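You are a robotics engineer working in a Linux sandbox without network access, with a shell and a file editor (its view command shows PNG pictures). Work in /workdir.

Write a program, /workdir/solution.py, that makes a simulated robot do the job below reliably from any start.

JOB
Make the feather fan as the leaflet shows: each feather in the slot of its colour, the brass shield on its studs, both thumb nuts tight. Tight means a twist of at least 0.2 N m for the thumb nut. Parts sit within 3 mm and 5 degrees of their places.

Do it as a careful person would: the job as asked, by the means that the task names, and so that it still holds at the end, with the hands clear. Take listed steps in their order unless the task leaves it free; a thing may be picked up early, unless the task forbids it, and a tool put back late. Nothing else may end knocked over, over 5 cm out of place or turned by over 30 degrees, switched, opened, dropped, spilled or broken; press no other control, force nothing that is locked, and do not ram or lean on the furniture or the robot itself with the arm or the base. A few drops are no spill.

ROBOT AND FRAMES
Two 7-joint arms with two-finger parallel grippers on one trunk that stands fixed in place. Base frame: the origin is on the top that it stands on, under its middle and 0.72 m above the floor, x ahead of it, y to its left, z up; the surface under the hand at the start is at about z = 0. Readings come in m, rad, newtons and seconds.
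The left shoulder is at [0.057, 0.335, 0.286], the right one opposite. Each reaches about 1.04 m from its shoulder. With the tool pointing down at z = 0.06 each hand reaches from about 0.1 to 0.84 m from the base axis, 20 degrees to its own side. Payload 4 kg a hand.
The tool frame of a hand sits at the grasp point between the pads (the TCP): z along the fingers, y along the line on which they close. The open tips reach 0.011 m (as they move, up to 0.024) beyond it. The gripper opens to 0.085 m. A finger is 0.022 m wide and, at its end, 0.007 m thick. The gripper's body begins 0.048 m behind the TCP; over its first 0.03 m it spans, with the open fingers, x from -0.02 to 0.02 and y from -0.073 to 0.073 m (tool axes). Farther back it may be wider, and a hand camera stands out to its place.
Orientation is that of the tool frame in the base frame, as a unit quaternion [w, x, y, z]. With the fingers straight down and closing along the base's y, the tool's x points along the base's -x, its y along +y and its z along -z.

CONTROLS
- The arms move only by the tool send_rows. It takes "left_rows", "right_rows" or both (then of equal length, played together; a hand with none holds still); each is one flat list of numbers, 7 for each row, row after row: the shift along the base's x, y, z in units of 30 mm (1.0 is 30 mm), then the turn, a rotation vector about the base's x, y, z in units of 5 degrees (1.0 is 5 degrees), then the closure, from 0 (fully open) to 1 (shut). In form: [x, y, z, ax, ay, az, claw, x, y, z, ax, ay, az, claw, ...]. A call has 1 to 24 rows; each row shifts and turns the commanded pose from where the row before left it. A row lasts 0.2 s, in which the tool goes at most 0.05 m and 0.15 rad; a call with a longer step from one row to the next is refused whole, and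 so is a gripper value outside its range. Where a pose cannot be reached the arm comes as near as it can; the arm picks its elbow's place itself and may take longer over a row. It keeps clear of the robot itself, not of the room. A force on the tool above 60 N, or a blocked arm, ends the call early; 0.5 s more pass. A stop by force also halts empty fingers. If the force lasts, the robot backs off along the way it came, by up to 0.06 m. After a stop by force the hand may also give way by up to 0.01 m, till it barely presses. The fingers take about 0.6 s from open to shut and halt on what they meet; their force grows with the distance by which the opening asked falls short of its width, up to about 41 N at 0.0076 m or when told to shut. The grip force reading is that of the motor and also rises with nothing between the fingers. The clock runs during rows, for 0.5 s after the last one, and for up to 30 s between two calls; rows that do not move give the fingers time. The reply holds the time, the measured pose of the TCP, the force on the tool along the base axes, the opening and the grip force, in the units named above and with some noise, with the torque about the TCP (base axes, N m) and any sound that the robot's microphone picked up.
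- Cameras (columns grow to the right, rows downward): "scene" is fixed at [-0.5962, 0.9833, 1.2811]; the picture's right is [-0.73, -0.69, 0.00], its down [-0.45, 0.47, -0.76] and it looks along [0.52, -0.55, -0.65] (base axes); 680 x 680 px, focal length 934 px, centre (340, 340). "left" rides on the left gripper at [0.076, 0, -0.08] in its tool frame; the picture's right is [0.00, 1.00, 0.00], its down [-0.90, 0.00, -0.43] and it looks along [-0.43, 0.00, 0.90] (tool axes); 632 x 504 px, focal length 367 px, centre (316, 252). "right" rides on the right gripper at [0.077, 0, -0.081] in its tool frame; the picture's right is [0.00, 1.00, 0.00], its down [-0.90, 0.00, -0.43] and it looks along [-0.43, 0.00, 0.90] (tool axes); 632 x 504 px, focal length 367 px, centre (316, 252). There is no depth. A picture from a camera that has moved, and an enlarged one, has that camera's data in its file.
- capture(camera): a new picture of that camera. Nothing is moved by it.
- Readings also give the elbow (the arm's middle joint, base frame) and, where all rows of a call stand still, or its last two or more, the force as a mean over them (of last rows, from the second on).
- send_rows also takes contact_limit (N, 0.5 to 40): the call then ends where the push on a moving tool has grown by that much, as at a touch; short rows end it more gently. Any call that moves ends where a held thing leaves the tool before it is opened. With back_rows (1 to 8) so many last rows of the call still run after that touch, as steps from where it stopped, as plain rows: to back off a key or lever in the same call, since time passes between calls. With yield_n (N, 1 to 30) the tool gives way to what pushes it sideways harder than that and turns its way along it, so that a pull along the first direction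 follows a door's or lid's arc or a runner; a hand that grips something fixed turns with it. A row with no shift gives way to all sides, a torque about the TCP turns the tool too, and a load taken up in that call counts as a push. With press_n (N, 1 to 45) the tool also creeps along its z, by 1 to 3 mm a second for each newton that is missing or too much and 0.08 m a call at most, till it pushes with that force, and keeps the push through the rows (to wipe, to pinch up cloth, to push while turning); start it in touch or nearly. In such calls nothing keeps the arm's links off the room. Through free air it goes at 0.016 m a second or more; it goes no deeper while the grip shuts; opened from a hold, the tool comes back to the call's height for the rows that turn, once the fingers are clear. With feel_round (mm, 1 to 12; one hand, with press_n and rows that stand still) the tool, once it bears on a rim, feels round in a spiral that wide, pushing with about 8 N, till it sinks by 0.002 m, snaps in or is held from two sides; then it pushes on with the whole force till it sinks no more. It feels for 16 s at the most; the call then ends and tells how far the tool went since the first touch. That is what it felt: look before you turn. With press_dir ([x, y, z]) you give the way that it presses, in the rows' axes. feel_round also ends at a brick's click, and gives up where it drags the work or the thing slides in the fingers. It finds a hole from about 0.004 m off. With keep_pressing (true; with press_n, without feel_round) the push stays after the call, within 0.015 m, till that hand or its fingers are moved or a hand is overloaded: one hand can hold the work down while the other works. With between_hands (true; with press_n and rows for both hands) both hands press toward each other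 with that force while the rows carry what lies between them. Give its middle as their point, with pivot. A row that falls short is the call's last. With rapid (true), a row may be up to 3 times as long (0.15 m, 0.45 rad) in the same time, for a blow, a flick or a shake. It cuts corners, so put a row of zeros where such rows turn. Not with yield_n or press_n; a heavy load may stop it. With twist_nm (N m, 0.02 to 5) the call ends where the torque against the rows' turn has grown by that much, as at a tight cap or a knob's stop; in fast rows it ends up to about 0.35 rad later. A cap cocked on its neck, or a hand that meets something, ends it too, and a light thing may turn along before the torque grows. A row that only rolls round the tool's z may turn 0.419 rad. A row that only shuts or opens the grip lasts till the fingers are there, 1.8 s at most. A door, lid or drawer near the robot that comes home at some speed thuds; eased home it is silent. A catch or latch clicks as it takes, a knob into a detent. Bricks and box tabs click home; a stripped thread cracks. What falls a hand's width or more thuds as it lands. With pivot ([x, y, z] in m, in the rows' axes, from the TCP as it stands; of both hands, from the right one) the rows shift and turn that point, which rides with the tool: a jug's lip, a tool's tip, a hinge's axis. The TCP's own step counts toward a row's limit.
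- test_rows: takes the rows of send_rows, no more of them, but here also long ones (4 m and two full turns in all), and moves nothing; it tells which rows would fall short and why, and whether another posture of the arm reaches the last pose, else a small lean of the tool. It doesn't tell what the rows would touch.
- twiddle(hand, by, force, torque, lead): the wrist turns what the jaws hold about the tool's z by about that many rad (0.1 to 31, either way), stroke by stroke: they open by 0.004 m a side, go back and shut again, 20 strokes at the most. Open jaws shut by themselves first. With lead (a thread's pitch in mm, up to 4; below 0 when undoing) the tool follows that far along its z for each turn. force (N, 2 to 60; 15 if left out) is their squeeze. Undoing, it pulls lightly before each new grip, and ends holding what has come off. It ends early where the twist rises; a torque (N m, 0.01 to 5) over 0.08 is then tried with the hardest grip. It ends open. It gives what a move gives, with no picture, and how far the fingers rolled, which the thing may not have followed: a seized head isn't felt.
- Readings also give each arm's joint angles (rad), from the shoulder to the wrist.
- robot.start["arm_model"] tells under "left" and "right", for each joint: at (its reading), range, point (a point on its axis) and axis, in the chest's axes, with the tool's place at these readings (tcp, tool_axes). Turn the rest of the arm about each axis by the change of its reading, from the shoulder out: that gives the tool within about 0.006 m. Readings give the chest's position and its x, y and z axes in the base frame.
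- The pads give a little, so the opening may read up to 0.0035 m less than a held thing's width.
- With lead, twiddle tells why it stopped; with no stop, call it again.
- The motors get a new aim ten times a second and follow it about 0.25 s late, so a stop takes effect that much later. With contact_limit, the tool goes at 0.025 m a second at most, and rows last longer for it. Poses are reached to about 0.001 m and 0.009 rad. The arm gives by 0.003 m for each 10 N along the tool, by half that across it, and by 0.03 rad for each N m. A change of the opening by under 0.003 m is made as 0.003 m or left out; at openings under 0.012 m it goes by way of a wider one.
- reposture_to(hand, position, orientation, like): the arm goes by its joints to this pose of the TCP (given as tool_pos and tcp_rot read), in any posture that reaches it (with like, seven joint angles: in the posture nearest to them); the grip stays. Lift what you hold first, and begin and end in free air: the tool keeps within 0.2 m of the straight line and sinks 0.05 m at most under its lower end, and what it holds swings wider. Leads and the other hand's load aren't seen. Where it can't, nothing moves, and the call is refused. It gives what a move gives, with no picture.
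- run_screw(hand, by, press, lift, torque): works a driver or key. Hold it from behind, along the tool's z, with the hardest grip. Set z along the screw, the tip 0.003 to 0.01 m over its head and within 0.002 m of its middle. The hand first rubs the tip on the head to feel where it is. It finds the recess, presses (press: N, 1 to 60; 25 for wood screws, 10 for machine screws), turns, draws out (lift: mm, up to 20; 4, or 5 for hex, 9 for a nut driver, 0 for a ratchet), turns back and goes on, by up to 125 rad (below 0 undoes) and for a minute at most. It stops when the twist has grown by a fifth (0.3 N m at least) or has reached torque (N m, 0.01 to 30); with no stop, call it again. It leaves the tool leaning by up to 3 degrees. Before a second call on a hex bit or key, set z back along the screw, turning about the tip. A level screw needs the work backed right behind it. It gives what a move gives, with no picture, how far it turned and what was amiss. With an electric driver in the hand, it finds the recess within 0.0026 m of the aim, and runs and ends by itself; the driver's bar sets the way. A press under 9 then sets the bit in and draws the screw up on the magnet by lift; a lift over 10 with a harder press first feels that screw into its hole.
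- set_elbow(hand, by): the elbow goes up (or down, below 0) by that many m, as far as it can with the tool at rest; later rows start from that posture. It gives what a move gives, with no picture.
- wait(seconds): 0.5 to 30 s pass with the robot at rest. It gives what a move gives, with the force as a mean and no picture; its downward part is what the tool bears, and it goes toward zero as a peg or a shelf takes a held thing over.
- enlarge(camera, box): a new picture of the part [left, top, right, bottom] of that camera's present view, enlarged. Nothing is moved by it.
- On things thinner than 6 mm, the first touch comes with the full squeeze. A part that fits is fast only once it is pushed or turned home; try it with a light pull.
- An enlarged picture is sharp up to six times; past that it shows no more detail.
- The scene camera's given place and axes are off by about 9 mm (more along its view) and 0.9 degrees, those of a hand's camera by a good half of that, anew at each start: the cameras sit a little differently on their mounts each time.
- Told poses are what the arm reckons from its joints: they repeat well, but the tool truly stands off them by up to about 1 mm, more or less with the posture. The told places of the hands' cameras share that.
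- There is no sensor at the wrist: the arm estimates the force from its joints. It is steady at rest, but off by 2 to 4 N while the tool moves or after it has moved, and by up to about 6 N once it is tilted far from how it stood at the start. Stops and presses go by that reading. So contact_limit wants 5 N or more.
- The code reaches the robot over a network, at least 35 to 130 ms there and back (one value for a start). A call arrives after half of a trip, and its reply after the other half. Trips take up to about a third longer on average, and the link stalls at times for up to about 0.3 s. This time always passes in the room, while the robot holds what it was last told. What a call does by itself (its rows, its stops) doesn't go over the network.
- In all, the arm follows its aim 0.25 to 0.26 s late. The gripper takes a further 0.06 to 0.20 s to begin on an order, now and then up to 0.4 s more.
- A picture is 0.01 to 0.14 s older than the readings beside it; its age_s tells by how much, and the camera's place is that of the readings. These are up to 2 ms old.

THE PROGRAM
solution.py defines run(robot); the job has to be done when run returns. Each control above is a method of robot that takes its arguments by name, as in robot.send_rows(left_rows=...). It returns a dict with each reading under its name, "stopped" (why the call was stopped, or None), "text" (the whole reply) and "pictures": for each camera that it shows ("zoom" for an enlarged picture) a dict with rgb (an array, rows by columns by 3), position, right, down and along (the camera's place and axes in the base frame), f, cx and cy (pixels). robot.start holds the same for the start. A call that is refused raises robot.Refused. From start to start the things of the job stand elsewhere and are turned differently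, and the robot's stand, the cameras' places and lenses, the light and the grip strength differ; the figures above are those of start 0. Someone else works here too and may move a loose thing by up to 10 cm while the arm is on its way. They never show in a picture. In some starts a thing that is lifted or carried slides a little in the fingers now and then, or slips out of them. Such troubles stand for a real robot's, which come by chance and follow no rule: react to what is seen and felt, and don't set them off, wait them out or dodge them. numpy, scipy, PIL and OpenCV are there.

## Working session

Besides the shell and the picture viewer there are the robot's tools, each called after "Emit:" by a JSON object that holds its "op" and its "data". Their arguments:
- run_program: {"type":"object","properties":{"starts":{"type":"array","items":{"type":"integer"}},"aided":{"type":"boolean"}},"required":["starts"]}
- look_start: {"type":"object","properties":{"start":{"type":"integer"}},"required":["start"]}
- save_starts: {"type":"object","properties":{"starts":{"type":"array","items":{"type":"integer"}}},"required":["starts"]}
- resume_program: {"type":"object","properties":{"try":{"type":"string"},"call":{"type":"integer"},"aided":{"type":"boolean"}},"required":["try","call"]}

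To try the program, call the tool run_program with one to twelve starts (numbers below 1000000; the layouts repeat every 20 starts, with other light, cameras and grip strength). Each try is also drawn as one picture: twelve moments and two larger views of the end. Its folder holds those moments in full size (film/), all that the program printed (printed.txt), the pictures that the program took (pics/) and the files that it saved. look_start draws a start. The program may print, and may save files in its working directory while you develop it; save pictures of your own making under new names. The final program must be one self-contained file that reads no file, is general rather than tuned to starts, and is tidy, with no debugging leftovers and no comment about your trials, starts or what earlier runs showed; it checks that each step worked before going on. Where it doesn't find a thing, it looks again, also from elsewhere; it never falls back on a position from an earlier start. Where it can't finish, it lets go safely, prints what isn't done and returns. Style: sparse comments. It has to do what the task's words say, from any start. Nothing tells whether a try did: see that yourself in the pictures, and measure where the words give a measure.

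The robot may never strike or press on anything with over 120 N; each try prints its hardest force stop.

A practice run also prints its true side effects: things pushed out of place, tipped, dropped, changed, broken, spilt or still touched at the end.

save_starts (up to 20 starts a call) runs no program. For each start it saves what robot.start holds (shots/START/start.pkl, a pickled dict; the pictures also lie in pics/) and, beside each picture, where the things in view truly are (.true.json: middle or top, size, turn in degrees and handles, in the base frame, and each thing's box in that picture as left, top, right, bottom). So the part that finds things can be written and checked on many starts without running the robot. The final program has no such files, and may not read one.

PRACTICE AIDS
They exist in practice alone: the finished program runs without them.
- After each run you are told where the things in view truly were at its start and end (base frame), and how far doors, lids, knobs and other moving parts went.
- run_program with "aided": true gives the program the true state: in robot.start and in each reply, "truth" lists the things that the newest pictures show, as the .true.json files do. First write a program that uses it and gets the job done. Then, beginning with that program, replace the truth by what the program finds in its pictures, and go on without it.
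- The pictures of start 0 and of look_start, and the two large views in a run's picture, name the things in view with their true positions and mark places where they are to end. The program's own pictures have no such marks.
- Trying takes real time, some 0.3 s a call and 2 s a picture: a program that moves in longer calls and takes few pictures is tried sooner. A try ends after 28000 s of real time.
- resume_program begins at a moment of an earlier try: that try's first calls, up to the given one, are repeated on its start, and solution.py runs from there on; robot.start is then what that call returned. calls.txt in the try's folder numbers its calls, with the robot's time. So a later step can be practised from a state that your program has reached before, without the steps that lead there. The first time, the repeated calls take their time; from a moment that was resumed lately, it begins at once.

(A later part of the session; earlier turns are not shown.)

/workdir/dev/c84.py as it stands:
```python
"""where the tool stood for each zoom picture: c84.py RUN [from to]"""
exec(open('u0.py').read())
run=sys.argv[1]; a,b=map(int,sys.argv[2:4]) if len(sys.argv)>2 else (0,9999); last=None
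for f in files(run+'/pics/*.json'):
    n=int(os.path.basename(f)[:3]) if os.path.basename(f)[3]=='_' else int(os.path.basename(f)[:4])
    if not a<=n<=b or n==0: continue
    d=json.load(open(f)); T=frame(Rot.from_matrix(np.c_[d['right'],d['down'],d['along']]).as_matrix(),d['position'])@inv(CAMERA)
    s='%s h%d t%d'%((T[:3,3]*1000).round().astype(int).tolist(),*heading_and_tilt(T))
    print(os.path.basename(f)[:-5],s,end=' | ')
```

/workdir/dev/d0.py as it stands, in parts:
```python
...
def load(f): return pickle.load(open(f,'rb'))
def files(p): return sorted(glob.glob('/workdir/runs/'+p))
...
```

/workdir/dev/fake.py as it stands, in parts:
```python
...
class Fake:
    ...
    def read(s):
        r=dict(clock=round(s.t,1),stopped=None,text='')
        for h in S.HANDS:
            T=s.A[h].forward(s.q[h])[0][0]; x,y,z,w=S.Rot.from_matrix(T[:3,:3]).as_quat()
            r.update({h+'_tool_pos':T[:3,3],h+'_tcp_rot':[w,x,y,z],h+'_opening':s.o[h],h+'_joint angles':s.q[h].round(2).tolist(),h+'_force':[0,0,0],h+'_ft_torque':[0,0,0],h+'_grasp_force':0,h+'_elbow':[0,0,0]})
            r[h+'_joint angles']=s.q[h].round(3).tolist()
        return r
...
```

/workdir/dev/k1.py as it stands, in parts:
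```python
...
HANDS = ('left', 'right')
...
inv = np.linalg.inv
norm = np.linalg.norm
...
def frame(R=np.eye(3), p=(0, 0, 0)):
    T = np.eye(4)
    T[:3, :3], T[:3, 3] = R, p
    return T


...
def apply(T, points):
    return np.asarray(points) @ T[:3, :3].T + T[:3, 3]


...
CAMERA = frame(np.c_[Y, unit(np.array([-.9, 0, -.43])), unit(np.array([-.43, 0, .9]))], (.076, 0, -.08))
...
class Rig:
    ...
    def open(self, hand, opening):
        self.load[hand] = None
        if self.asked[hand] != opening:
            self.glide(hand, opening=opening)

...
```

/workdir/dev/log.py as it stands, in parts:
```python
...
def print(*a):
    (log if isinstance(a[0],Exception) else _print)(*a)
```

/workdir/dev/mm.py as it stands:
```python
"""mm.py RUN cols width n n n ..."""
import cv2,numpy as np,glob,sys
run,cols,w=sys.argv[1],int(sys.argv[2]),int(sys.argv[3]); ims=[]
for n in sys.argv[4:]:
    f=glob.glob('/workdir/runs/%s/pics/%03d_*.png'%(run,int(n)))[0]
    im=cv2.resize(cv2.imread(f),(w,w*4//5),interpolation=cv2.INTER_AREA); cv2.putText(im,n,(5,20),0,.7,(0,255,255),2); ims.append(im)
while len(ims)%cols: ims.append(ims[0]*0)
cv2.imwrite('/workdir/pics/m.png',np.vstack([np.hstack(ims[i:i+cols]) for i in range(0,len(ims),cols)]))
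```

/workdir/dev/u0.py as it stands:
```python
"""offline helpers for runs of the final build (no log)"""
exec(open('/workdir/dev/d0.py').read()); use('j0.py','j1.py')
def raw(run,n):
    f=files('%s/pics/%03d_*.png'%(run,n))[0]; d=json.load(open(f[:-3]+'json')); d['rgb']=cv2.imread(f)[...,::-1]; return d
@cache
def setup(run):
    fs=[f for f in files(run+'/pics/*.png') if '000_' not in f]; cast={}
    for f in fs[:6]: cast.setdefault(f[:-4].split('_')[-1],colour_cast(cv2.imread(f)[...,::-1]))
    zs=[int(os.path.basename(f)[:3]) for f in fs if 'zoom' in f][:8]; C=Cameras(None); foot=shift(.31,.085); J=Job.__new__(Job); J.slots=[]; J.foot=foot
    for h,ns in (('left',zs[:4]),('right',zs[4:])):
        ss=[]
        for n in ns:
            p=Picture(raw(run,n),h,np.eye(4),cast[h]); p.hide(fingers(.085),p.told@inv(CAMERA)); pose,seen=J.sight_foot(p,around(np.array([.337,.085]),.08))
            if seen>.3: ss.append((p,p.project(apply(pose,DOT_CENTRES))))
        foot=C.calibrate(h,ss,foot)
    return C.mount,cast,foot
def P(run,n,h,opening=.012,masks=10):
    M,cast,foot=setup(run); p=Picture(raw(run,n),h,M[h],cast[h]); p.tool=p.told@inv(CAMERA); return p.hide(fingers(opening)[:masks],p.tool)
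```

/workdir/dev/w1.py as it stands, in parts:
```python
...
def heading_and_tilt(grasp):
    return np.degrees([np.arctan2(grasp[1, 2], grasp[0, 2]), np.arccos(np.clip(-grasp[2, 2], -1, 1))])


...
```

View /workdir/pics/m.png

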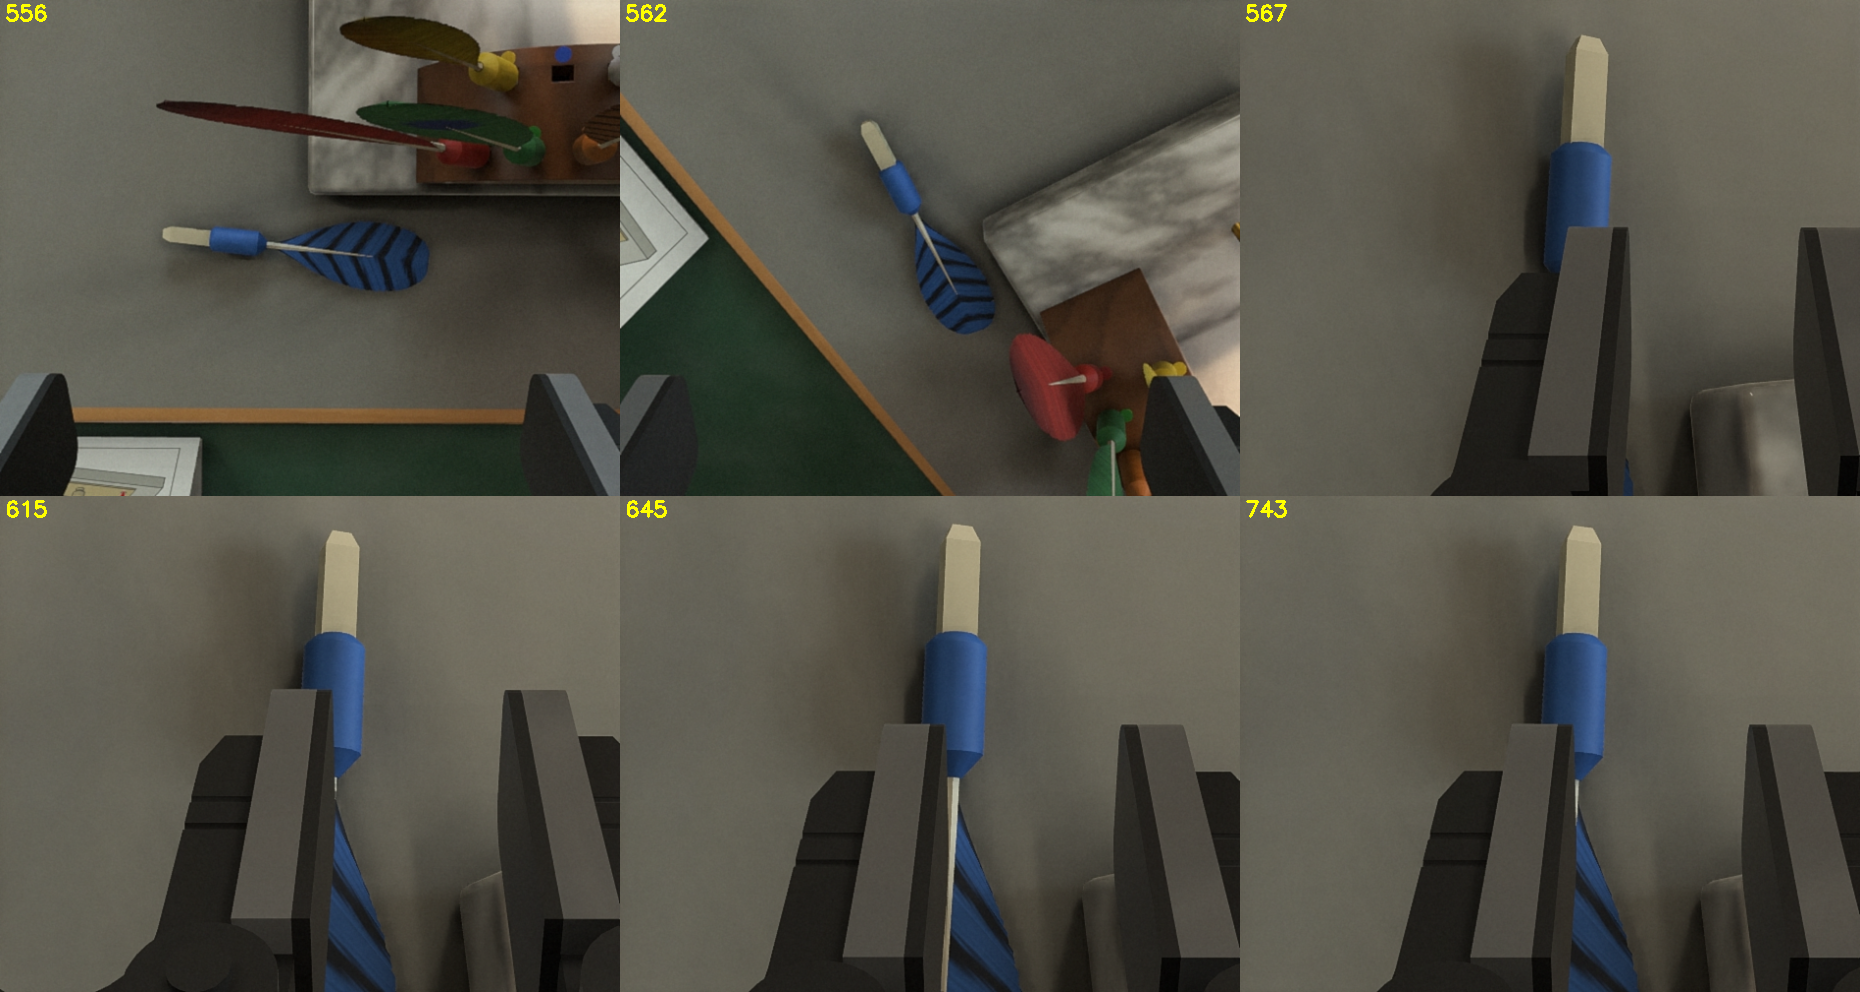

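```bash
cd /workdir/dev && cat > c97.py <<'E'
"""insertion attempts per delivery (pairs of enlarge calls): c97.py RUNGLOB"""
exec(open('u0.py').read())
from collections import defaultdict
stats=defaultdict(list)
for run in sorted(os.path.basename(d) for d in glob.glob('/workdir/runs/*_start2[0-9][0-9]') if os.path.basename(d)[:3] in sys.argv[1].split(',')):
    calls=[l.split() for l in open('/workdir/runs/%s/calls.txt'%run)]; names=[c[3] for c in calls]
    pics=sorted([f for f in files(run+'/pics/*.json') if not os.path.basename(f).startswith('000')],key=lambda f:int(os.path.basename(f).split('_')[0]))
    idx=[i for i,n in enumerate(names) if n in('enlarge','capture')]; groups=[]; last=None
    for k,(i,f) in enumerate(zip(idx,pics)):
        if names[i]=='enlarge' and names[i-1]=='enlarge' and names[i-2]=='send_rows':
            d=json.load(open(f)); T=frame(Rot.from_matrix(np.c_[d['right'],d['down'],d['along']]).as_matrix(),d['position'])@inv(CAMERA)
            n=int(os.path.basename(f).split('_')[0])
            if last is not None and 'reposture_to' not in names[last:i]: groups[-1][2].append(n)
            else: groups.append(((T[:3,3]*1000).round().astype(int).tolist(),tuple(int(a) for a in heading_and_tilt(T)),[n]))
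            last=i
    for p,h,ns in groups: stats['rack' if p[2]<100 and abs(p[1]-85)>140 else 'arch'].append(len(ns))
    print(run,' | '.join('%s h%d t%d x%d @%d'%(p,*h,len(ns),ns[0]) for p,h,ns in groups if len(ns)>1))
for k,v in stats.items(): print(k,np.bincount(v))
E
python c97.py 029,032,040
```

```text
029_start200 
029_start201 [392, -268, 99] h158 t20 x7 @304 | [392, -268, 97] h160 t24 x7 @356
029_start202 [314, 24, 125] h17 t25 x2 @281
029_start203 
029_start204 [377, 173, 108] h-126 t54 x2 @191 | [387, 436, 88] h-107 t41 x2 @221 | [397, 359, 92] h-165 t28 x2 @274 | [397, -270, 93] h165 t28 x2 @381 | [314, 84, 142] h13 t24 x2 @409 | [307, 284, 89] h-107 t40 x2 @447
029_start205 
029_start206 
029_start207 [311, 43, 134] h38 t32 x2 @396 | [312, 9, 120] h56 t42 x2 @444
029_start208 [319, 269, 90] h-160 t30 x2 @369
029_start209 
029_start210 
029_start211 [398, -267, 92] h169 t29 x2 @308
032_start212 [397, 362, 92] h-163 t29 x2 @235 | [303, 282, 87] h-104 t43 x2 @351
032_start213 [399, 418, 92] h179 t29 x3 @132
032_start214 [377, 108, 136] h-152 t38 x2 @126
032_start215 [312, 80, 142] h19 t23 x3 @328
032_start216 [312, 89, 142] h-11 t28 x2 @334
032_start217 [304, 284, 86] h-103 t42 x2 @188 | [303, 284, 86] h-102 t42 x2 @354
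032_start218 [313, 89, 140] h-14 t29 x2 @391
032_start219 [376, 173, 105] h-125 t55 x2 @172
032_start220 
032_start221 
032_start222 [376, 72, 138] h-176 t28 x2 @113 | [303, 283, 87] h-102 t42 x2 @200 | [317, 336, 88] h179 t44 x2 @405
032_start223 
040_start224 [302, 284, 85] h-101 t42 x2 @229 | [373, 372, 87] h-72 t42 x2 @282 | [323, -296, 90] h-179 t37 x7 @946 | [322, -297, 89] h-179 t38 x7 @992 | [303, 282, 87] h-102 t42 x2 @1136
040_start225 [398, 361, 93] h-163 t29 x2 @234 | [311, 80, 142] h14 t22 x3 @328
040_start226 [304, 283, 87] h-106 t41 x7 @189 | [303, 282, 87] h-105 t40 x3 @236
040_start227 [304, 283, 88] h-102 t42 x2 @341
040_start228 [376, 36, 130] h154 t32 x2 @94
040_start229 [376, 108, 137] h-151 t32 x2 @132 | [377, 172, 105] h-126 t55 x2 @178 | [304, 285, 86] h-104 t42 x2 @207 | [399, 361, 88] h-165 t30 x2 @258 | [305, 283, 85] h-104 t43 x2 @374
040_start230 [401, 416, 89] h-179 t38 x2 @161 | [304, 285, 89] h-106 t42 x3 @284 | [307, 281, 85] h-106 t43 x4 @424 | [360, -260, 89] h-18 t30 x2 @487
040_start231 [366, 18, 115] h-164 t10 x2 @66 | [378, 37, 126] h163 t36 x2 @94 | [378, 71, 136] h-176 t29 x2 @120 | [302, 282, 87] h-103 t42 x7 @208 | [304, 283, 87] h-103 t49 x4 @255 | [303, 283, 89] h-104 t42 x7 @467 | [302, 282, 87] h-103 t43 x4 @513 | [322, 387, 90] h-178 t44 x7 @590 | [322, 386, 90] h-178 t45 x7 @636 | [375, 375, 84] h-73 t44 x7 @764 | [375, 376, 84] h-74 t45 x7 @809 | [322, 386, 88] h-179 t38 x4 @895 | [397, 350, 88] h162 t31 x2 @933
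040_start232 [377, 110, 135] h-153 t38 x2 @133 | [376, 176, 107] h-125 t54 x2 @179 | [311, 90, 140] h-16 t33 x2 @340
040_start233 [375, 73, 142] h-174 t30 x2 @113 | [363, 153, 116] h-102 t66 x2 @158 | [304, 283, 93] h-102 t43 x4 @252 | [374, 374, 94] h-73 t41 x4 @317
040_start234 [375, 174, 105] h-124 t55 x2 @167 | [300, 283, 87] h-101 t41 x2 @195 | [396, 364, 91] h-161 t30 x2 @246 | [302, 282, 87] h-101 t42 x2 @362
040_start235 
arch [  0 381  22   2]
rack [  0 109  26   3   6   0   0  11]
```

```bash
cd /workdir/dev && python c84.py 040_start231 195 262; echo; python c84.py 040_start231 580 640; echo; python mm.py 040_start231 4 470 205 207 208 213 214 220 226 244 587 589 590 596; sed -n '/^HOLE_MARKS/,/^$/p;/^def find_hole/,/^$/p;/^RACK_PROBES/,/^$/p;/^ARCH_MARKS/,/^$/p;/^def mouth/,/^$/p' v2.py w1.py
```

```text
196_zoom [391, -211, 136] h-104 t41 | 205_zoom [312, 319, 136] h-104 t41 | 207_zoom [301, 282, 87] h-103 t42 | 208_zoom [302, 282, 87] h-103 t42 | 213_zoom [303, 278, 87] h-103 t42 | 214_zoom [303, 278, 87] h-103 t42 | 219_zoom [303, 279, 87] h-103 t49 | 220_zoom [303, 279, 87] h-103 t49 | 226_zoom [303, 278, 86] h-103 t42 | 227_zoom [303, 278, 86] h-103 t42 | 232_zoom [301, 272, 86] h-104 t42 | 233_zoom [301, 272, 86] h-104 t42 | 238_zoom [304, 276, 86] h-103 t42 | 239_zoom [304, 276, 86] h-103 t42 | 244_zoom [302, 276, 86] h-103 t43 | 245_zoom [302, 276, 85] h-103 t43 | 252_zoom [313, 324, 131] h-103 t49 | 254_zoom [304, 283, 87] h-103 t49 | 255_zoom [304, 283, 87] h-103 t49 | 260_zoom [303, 274, 86] h-103 t48 | 261_zoom [303, 274, 86] h-103 t48 | 
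587_zoom [361, 388, 135] h-178 t44 | 589_zoom [321, 387, 90] h-178 t44 | 590_zoom [322, 387, 90] h-178 t44 | 595_zoom [317, 389, 89] h-178 t45 | 596_zoom [317, 389, 89] h-178 t45 | 601_zoom [313, 389, 89] h-178 t45 | 602_zoom [313, 389, 89] h-178 t45 | 607_zoom [319, 389, 89] h-178 t44 | 608_zoom [319, 389, 89] h-178 t44 | 613_zoom [311, 389, 88] h-178 t45 | 614_zoom [311, 389, 88] h-178 t45 | 619_zoom [315, 386, 88] h-178 t46 | 620_zoom [315, 386, 88] h-178 t46 | 625_zoom [315, 391, 88] h-178 t45 | 626_zoom [315, 391, 88] h-178 t45 | 633_zoom [361, 387, 135] h-178 t46 | 635_zoom [322, 386, 90] h-178 t45 | 636_zoom [322, 386, 90] h-178 t45 | 
ARCH_MARKS = DOTS + [mark(on_arch(x, angle), MOUTH, 'dark') for x, row in ROWS for angle in row]
FOOT_PROBES = [(np.array([m.points.mean(0) for m in ARCH_MARKS if m.paint == paint]), paint, weight)
               for paint, weight in dict(green=.2, blue=.2, yellow=.2, red=.2, dark=.2).items()]
FOOT_PROBES += [(points - [.014, 0, 0], paint, -weight) for points, paint, weight in FOOT_PROBES]
HOLE_MARKS = 2 * [mark(np.eye(4), .94 * MOUTH, None)] + [mark(np.eye(4), box((-.0128, .0128), (-.06, .06), [0]), 'wood')]
HOLE_MARKS = 2 * [mark(np.eye(4), .94 * MOUTH, None)] + [mark(np.eye(4), box((-.0128, .0128), (-.06, .06), [0]), 'wood')]
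RIM = np.vstack([np.linspace(MOUTH[a], MOUTH[b], 4, endpoint=False) for a, b in ((0, 1), (1, 3), (3, 2), (2, 0))])
RIM = np.vstack([np.linspace(MOUTH[a], MOUTH[b], 4, endpoint=False) for a, b in ((0, 1), (1, 3), (3, 2), (2, 0))])
HOLE_PROBES = [(np.vstack([.4 * RIM, .75 * RIM]), 'shade', 1), (np.vstack([1.2 * RIM, 1.45 * RIM]), 'shade', -1)]
HOLE_PROBES = [(np.vstack([.4 * RIM, .75 * RIM]), 'shade', 1), (np.vstack([1.2 * RIM, 1.45 * RIM]), 'shade', -1)]
RACK_PROBES = HOLE_PROBES + [(box((-.01, .01), (-.015, .015), [0]), 'wood', .3), (box((-.016, .016), [0], [0]), 'wood', -.3)]
RACK_PROBES = HOLE_PROBES + [(box((-.01, .01), (-.015, .015), [0]), 'wood', .3), (box((-.016, .016), [0], [0]), 'wood', -.3)]
RACK_PROBES = HOLE_PROBES + [(box((-.01, .01), (-.015, .015), [0]), 'wood', .3), (box((-.016, .016), [0], [0]), 'wood', -.3)]
FOOT_BULK = [Solid(box((-.067, .067), (-.122, .122), (BOARD, MARBLE))),
FOOT_BULK = [Solid(box((-.067, .067), (-.122, .122), (BOARD, MARBLE))),
FOOT_BULK = [Solid(box((-.067, .067), (-.122, .122), (BOARD, MARBLE))),
             Solid([on_arch(x, angle)[:3, 3] for x in (.008, .06) for angle in range(-70, 71, 10)])]
             Solid([on_arch(x, angle)[:3, 3] for x in (.008, .06) for angle in range(-70, 71, 10)])]
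             Solid([on_arch(x, angle)[:3, 3] for x in (.008, .06) for angle in range(-70, 71, 10)])]
MARBLE_LOOK = Solid(box((-.064, .064), (-.12, .12), (BOARD, MARBLE - .001)), 'white')
MARBLE_LOOK = Solid(box((-.064, .064), (-.12, .12), (BOARD, MARBLE - .001)), 'white')
MARBLE_LOOK = Solid(box((-.064, .064), (-.12, .12), (BOARD, MARBLE - .001)), 'white')
STUD_LOOK = [Solid(lathe((.003, 0), (.003, .015), (.0023, .016)) + stud, 'brass') for stud in STUDS]
STUD_LOOK = [Solid(lathe((.003, 0), (.003, .015), (.0023, .016)) + stud, 'brass') for stud in STUDS]
STUD_LOOK = [Solid(lathe((.003, 0), (.003, .015), (.0023, .016)) + stud, 'brass') for stud in STUDS]
STUD_IN_SHIELD = Solid(lathe((.003, .0025), (.003, .015), (.0023, .016)), 'brass')
STUD_IN_SHIELD = Solid(lathe((.003, .0025), (.003, .015), (.0023, .016)), 'brass')
STUD_IN_SHIELD = Solid(lathe((.003, .0025), (.003, .015), (.0023, .016)), 'brass')



def find_hole(pictures, pose):
    poses = np.array([pose @ shift(x, y) for x, y in product(np.linspace(-.006, .006, 13), repeat=2)])
    return search(pictures, HOLE_PROBES, poses, (.5, .5, 0, 0, 0, 0), 1)[0][1]
```

View /workdir/pics/m.png

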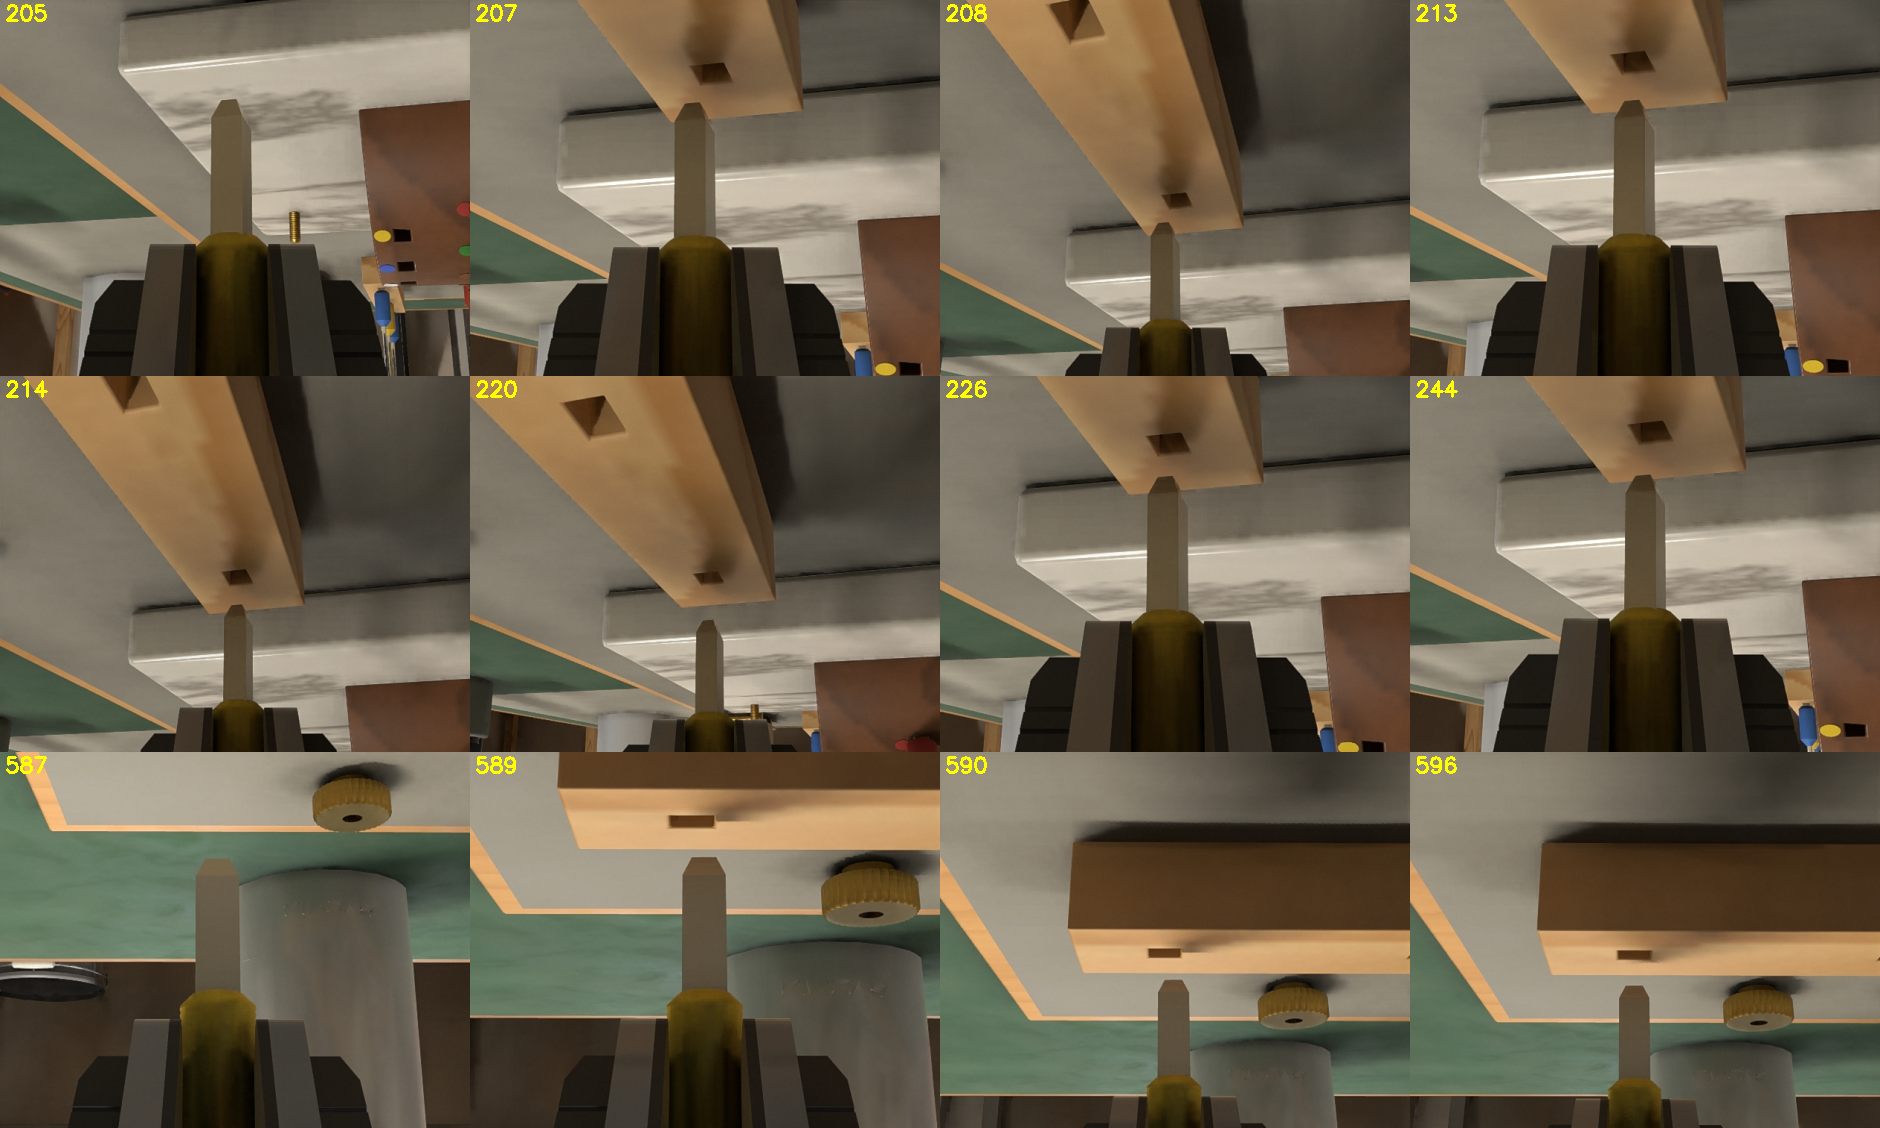

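```bash
cd /workdir/dev && sed -n '/^def align/,/^def rate/p' v1.py; sed -n '/^class Cameras/,$p' v2.py; grep -n "^TANG\|^RACK\|^MOUTH\|^RACK_SHAPE" w1.py v2.py
```

```text
def align(pictures, solids, pose, spread, pivot=None, trust=.3):
    """Fits a part's outline to the pictures. spread tells how far it may be off, along and about the axes of
    the pivot, in mm and degrees. Gives its pose and how well its outline was seen, from 0 to 1."""
    pivot = pose if pivot is None else pivot
    spread = np.array(spread) * np.repeat([.001, np.pi / 180], 3)
    moved = lambda change: pivot @ nudge(change * spread) @ inv(pivot) @ pose
    paints, random = np.array([solid.paint for solid in solids]), np.random.default_rng(0)
    mean, scatter = np.zeros(6), np.eye(6)
    for _ in range(4):
        here, tables, slopes = moved(mean), [], []
        for picture in pictures:
            points, normals, owner = picture.outline(solids, here)
            if len(points):
                steps = [picture.project(apply(moved(mean + d) @ inv(here), points)) for d in .01 * np.eye(6)]
                slope = ((np.array(steps) - picture.project(points)) * normals).sum(2).T * 100
                reach = np.maximum(3 * np.sqrt(((slope @ scatter) * slope).sum(1)), 9)
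                tables.append(picture.edges(points, normals, reach, paints[owner]))
                slopes.append(slope / reach[:, None] * (BINS // 2))
        if not tables:
            return pose, 0.
        table, slope, origin = np.pad(np.vstack(tables), ((0, 0), (1, 1))), np.vstack(slopes), mean
        rows = np.arange(len(table))
        read = lambda change: table[rows, np.clip((change - origin) @ slope.T + BINS / 2 + 1, 0, BINS + 1).astype(int)]
        wide = scatter
        for n in (3000, 600, 400, 300, 300):
            trials = np.vstack([mean, random.multivariate_normal(mean, scatter, n)])
            score = trust * read(trials).sum(1) - (trials ** 2).sum(1) / 2
            best = trials[np.argsort(-score)[:30]]
            mean, scatter = best[:15].mean(0), 1.5 * np.cov(best.T) + .02 * scatter
        scatter = 2 * scatter + .06 * wide
    return moved(mean), read(mean).sum() / (len(rows) + 8)


def best_of(fits):
    return max(fits, key=lambda fit: fit[1], default=(None, 0))


def share(pictures, points, paint):
    """How much of the paint the pictures show at each set of points."""
    pixels = [picture.pixels(points) for picture in pictures]
    shown = sum(picture.map(paint)[at].mean(-1) for picture, at in zip(pictures, pixels))
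    return shown / np.maximum(sum(picture.clear[at].mean(-1) for picture, at in zip(pictures, pixels)), min(len(pictures), 1.5))


def rate(pictures, probes, poses):
class Cameras:
    """The hands' cameras; mount is how far each truly sits off its told place."""

    def __init__(self, rig):
        self.rig, self.mount, self.cast = rig, dict.fromkeys(HANDS, np.eye(4)), {}

    def take(self, hand, at, size, masks=10):
        robot, tool = self.rig.robot, self.rig.pose(hand)
        lens = robot.start['pictures'][hand]
        whole, local = np.array(lens['rgb'].shape[1::-1]), apply(inv(tool @ CAMERA @ self.mount[hand]), at)
        half = whole / 2 * max(lens['f'] * size / abs(local[2]) / whole[0], 1 / 6)
        if half[0] < .45 * whole[0]:
            middle = np.clip(lens['f'] * local[:2] / local[2] + [lens['cx'], lens['cy']], half, whole - half)
            reply = robot.enlarge(camera=hand, box=np.r_[middle - half, middle + half].astype(int).tolist())
        else:
            reply = robot.capture(camera=hand)
        data, = reply['pictures'].values()
        if hand not in self.cast:
            self.cast[hand] = colour_cast(data['rgb'])
        return Picture(data, hand, self.mount[hand], self.cast[hand]).hide(fingers(self.rig.opening(hand))[:masks], tool)

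    def calibrate(self, hand, sightings, foot):
        """Fits the camera's mount and the foot's place to pictures of the coloured dots from several sides."""
        moved = lambda v: foot @ nudge([*v[6:8], 0, 0, 0, v[8]])

        def errors(v):
            for picture, _ in sightings:
                picture.pose = picture.told @ nudge(v)
            off = [(picture.project(apply(moved(v), DOT_CENTRES)) - dots) / picture.f for picture, dots in sightings]
            return np.r_[250 * np.ravel(off), 30 * v[:3], 20 * v[3:6]]

        best = least_squares(errors, np.zeros(9), x_scale=.01)
        if len(sightings) < 3 or best.fun.std() > .5:
            raise Mishap(f'the {hand} camera has no good views of the foot')
        self.mount[hand] = nudge(best.x)
        return moved(best.x)
w1.py:29:RACK_SHAPE = slab((-.012, .012), (-.02, .02), 0, .006)
v2.py:27:MOUTH = box((-.0032, .0032), (-.0042, .0042), [0])
v2.py:35:RACK_PROBES = HOLE_PROBES + [(box((-.01, .01), (-.015, .015), [0]), 'wood', .3), (box((-.016, .016), [0], [0]), 'wood', -.3)]
v2.py:42:TANG_FACES = facets(np.vstack([box((-.00253, .00253), (-.00353, .00353), (.0039 - TANG, .003)),
```

```bash
cd /workdir/dev && cat > c98.py <<'E'
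"""collects rack deliveries of final-build runs -> /tmp/rack.pkl"""
exec(open('u0.py').read())
import pickle
HOLES=np.array([(.3,.265),(.3,.327),(.3,.389),(.38,.295),(.38,.357),(.38,.419),(.3,-.235),(.3,-.297),(.3,-.359),(.38,-.265),(.38,-.327)])
out=[]; cal={}
for run in sorted(os.path.basename(d) for d in glob.glob('/workdir/runs/*_start2[0-9][0-9]') if os.path.basename(d)[:3] in ('029','032','040')):
    calls=[l.split() for l in open('/workdir/runs/%s/calls.txt'%run)]; names=[c[3] for c in calls]
    pics=sorted([f for f in files(run+'/pics/*.json') if not os.path.basename(f).startswith('000')],key=lambda f:int(os.path.basename(f).split('_')[0]))
    idx=[i for i,n in enumerate(names) if n in('enlarge','capture')]; groups=[]; last=None; cal[run]=setup(run)
    for k,(i,f) in enumerate(zip(idx,pics)):
        if names[i]=='enlarge' and names[i-1]=='enlarge' and names[i-2]=='send_rows':
            d=json.load(open(f)); T=frame(Rot.from_matrix(np.c_[d['right'],d['down'],d['along']]).as_matrix(),d['position'])@inv(CAMERA)
            n=int(os.path.basename(f).split('_')[0])
            if last is not None and 'reposture_to' not in names[last:i]: groups[-1]['ns'].append(n); groups[-1]['tools'].append(T)
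            else: groups.append(dict(run=run,ns=[n],tools=[T],keys=list(d)))
            last=i
    for g in groups:
        p=g['tools'][0][:3,3]
        if p[2]<.1 and abs(p[1]-.085)>.14:
            tip=apply(g['tools'][0],np.array([0,0,.03])); g['hole']=HOLES[np.argmin(norm(HOLES-tip[:2],axis=1))]; out.append(g)
    print(run,[ (np.r_[cal[run][0][h][:3,3]*1000,np.degrees(Rot.from_matrix(cal[run][0][h][:3,:3]).as_rotvec())]).round(1).tolist() for h in HANDS],(cal[run][2][:3,3]*1000).round(1))
pickle.dump((out,cal),open('/tmp/rack.pkl','wb')); print(len(out),out[0]['keys'])
E
time python c98.py
```

```text
029_start200 [[1.0, 1.3, -1.6, -0.3, -0.7, -0.0], [3.1, 2.4, -1.3, 0.2, 0.3, -0.1]] [309.9  84.7   0. ]
029_start201 [[-1.1, -1.7, -1.9, -0.1, -0.0, -0.1], [3.0, -4.8, -5.6, 0.5, -0.5, 0.3]] [310.1  85.5   0. ]
029_start202 [[7.7, 2.5, 2.5, -0.4, -0.2, 0.2], [-4.2, 0.5, 4.7, -0.4, 0.4, -0.3]] [309.1  85.5   0. ]
029_start203 [[1.7, -3.4, -6.4, 0.2, 0.4, -0.7], [-3.9, 5.9, 3.0, 0.2, 0.2, 0.2]] [308.9  85.2   0. ]
029_start204 [[-1.8, 2.6, -11.8, -0.7, 0.1, -0.3], [2.6, -6.0, 2.2, 0.3, -0.3, 0.2]] [310.7  86.1   0. ]
029_start205 [[-2.2, 2.2, 3.2, -0.4, 0.1, 0.2], [-1.5, 3.3, 14.7, 0.4, 0.0, 0.3]] [310.3  85.    0. ]
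029_start206 [[-0.3, 0.8, -4.0, -0.5, 0.2, 0.1], [-0.8, 4.5, 8.0, 0.3, 0.3, -0.2]] [309.9  85.    0. ]
029_start207 [[-4.6, -0.5, -0.6, -0.1, 0.1, -0.2], [-1.9, 2.0, 2.2, 0.0, 0.7, -0.3]] [308.9  83.8   0. ]
029_start208 [[4.9, -0.2, 6.3, 0.3, -0.5, 0.6], [4.4, 0.6, 1.1, -0.2, 0.1, -0.3]] [309.9  86.2   0. ]
029_start209 [[-2.7, 6.9, -10.9, 0.0, 0.7, -0.6], [-3.3, -1.5, -4.8, 0.2, -0.7, 0.5]] [309.3  85.    0. ]
029_start210 [[2.5, -1.4, -4.0, 0.2, -0.3, -0.2], [-1.1, 0.6, 2.8, 0.2, 0.3, 0.2]] [309.   84.7   0. ]
029_start211 [[1.8, -0.9, 10.4, -0.3, -0.1, 0.1], [4.4, -4.5, -0.3, 0.1, -0.5, 0.8]] [310.1  85.6   0. ]
032_start212 [[3.4, -0.3, -7.7, 0.1, 0.4, 0.1], [1.8, 4.1, 3.4, 0.2, -0.1, -0.1]] [308.7  84.3   0. ]
032_start213 [[1.6, -1.7, -1.0, -0.2, -0.0, 0.3], [-4.4, -2.9, -2.7, 0.1, 0.1, 0.2]] [309.2  83.2   0. ]
032_start214 [[-3.1, -2.5, -0.5, 0.2, -0.0, -0.5], [0.1, 2.5, -3.2, 0.6, 0.0, -0.1]] [309.5  84.5   0. ]
032_start215 [[5.4, -4.0, -9.7, 0.1, -0.1, 0.4], [1.5, 1.4, -6.4, -0.3, -0.2, 0.2]] [309.1  85.6   0. ]
032_start216 [[-0.2, -4.3, -4.0, -0.1, -0.7, 0.6], [-1.9, 1.5, 3.1, 0.1, -0.3, 0.2]] [309.9  86.8   0. ]
032_start217 [[-0.1, -3.5, 5.9, -0.1, -0.2, 0.5], [0.4, 1.1, -3.1, -0.5, -0.2, 0.4]] [309.6  85.3   0. ]
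032_start218 [[7.5, -6.6, 2.5, -0.2, -0.2, 1.0], [-3.4, -1.8, -0.9, 0.1, -0.0, 0.5]] [309.9  85.6   0. ]
032_start219 [[4.3, -0.4, -1.4, -0.0, -0.1, 0.3], [-0.7, 2.3, 0.9, 0.4, -0.3, 0.2]] [309.9  84.7   0. ]
032_start220 [[-5.3, 1.4, -4.7, 0.0, 0.9, -0.6], [-0.2, 1.7, 5.8, 0.1, 0.3, -0.1]] [309.5  85.1   0. ]
032_start221 [[1.8, -3.1, -11.9, 0.1, -0.3, 0.2], [-2.8, 1.1, -3.4, -0.0, 0.1, 0.2]] [309.2  84.8   0. ]
032_start222 [[-1.7, -11.2, -5.3, 0.1, 0.4, 0.2], [-3.1, 1.9, -3.5, -0.1, 0.5, -0.3]] [310.6  84.4   0. ]
032_start223 [[2.1, -3.3, -2.1, -0.3, -0.2, 0.3], [-6.9, -1.6, -1.0, 0.1, -0.4, -0.0]] [309.2  85.1   0. ]
040_start224 [[-0.6, 0.2, 2.5, 0.1, -0.3, 0.2], [-1.1, 1.8, 1.1, 0.3, 0.0, 0.4]] [310.   84.5   0. ]
040_start225 [[0.8, -0.5, -7.4, -0.3, -0.2, 0.5], [1.2, 0.7, 4.0, 0.3, -0.2, 0.4]] [309.  85.   0.]
040_start226 [[5.7, -3.1, -1.6, 0.2, -0.9, 0.9], [-3.6, -1.3, 2.7, 0.5, -0.2, 0.2]] [309.8  85.4   0. ]
040_start227 [[1.6, 0.5, -4.0, -0.6, -0.0, 0.1], [6.3, 2.8, -0.2, 0.6, 0.4, 0.3]] [309.7  84.4   0. ]
040_start228 [[2.5, 0.4, 2.6, 0.1, -0.2, 0.3], [1.6, 2.2, 11.5, 0.5, -0.5, 0.7]] [310.1  85.8   0. ]
040_start229 [[0.2, 1.6, 15.4, 0.8, -0.3, 0.5], [-2.5, 2.2, 2.5, 0.8, -0.2, 0.5]] [310.8  84.2   0. ]
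040_start230 [[-4.8, -0.3, -3.4, 0.5, 0.7, -0.2], [1.2, -1.7, -12.3, -0.4, 0.6, -0.6]] [310.6  84.7   0. ]
040_start231 [[-3.2, 0.9, 3.8, 0.9, 0.1, -0.4], [-3.3, -1.4, -8.8, -0.5, -0.0, -0.1]] [310.1  84.5   0. ]
040_start232 [[0.6, -0.4, 3.1, 0.8, -0.5, 0.4], [3.1, 3.3, -0.4, 0.0, -0.6, -0.1]] [310.1  86.    0. ]
040_start233 [[1.8, -0.9, -8.4, 0.2, -0.5, 0.4], [-4.3, -0.8, 7.7, -0.2, 0.1, 0.1]] [310.2  84.8   0. ]
040_start234 [[3.5, -2.4, -1.2, -0.1, -0.3, 0.4], [4.4, 3.3, 2.8, 0.4, -0.1, -0.0]] [309.7  83.9   0. ]
040_start235 [[3.9, 0.4, 3.3, 0.1, -0.3, 0.4], [2.3, 4.3, 7.2, 0.1, 0.1, 0.3]] [309.5  84.5   0. ]
155 ['position', 'right', 'down', 'along', 'f', 'cx', 'cy', 'age_s']
real	1m12.764s
user	1m6.831s
sys	0m1.271s
```

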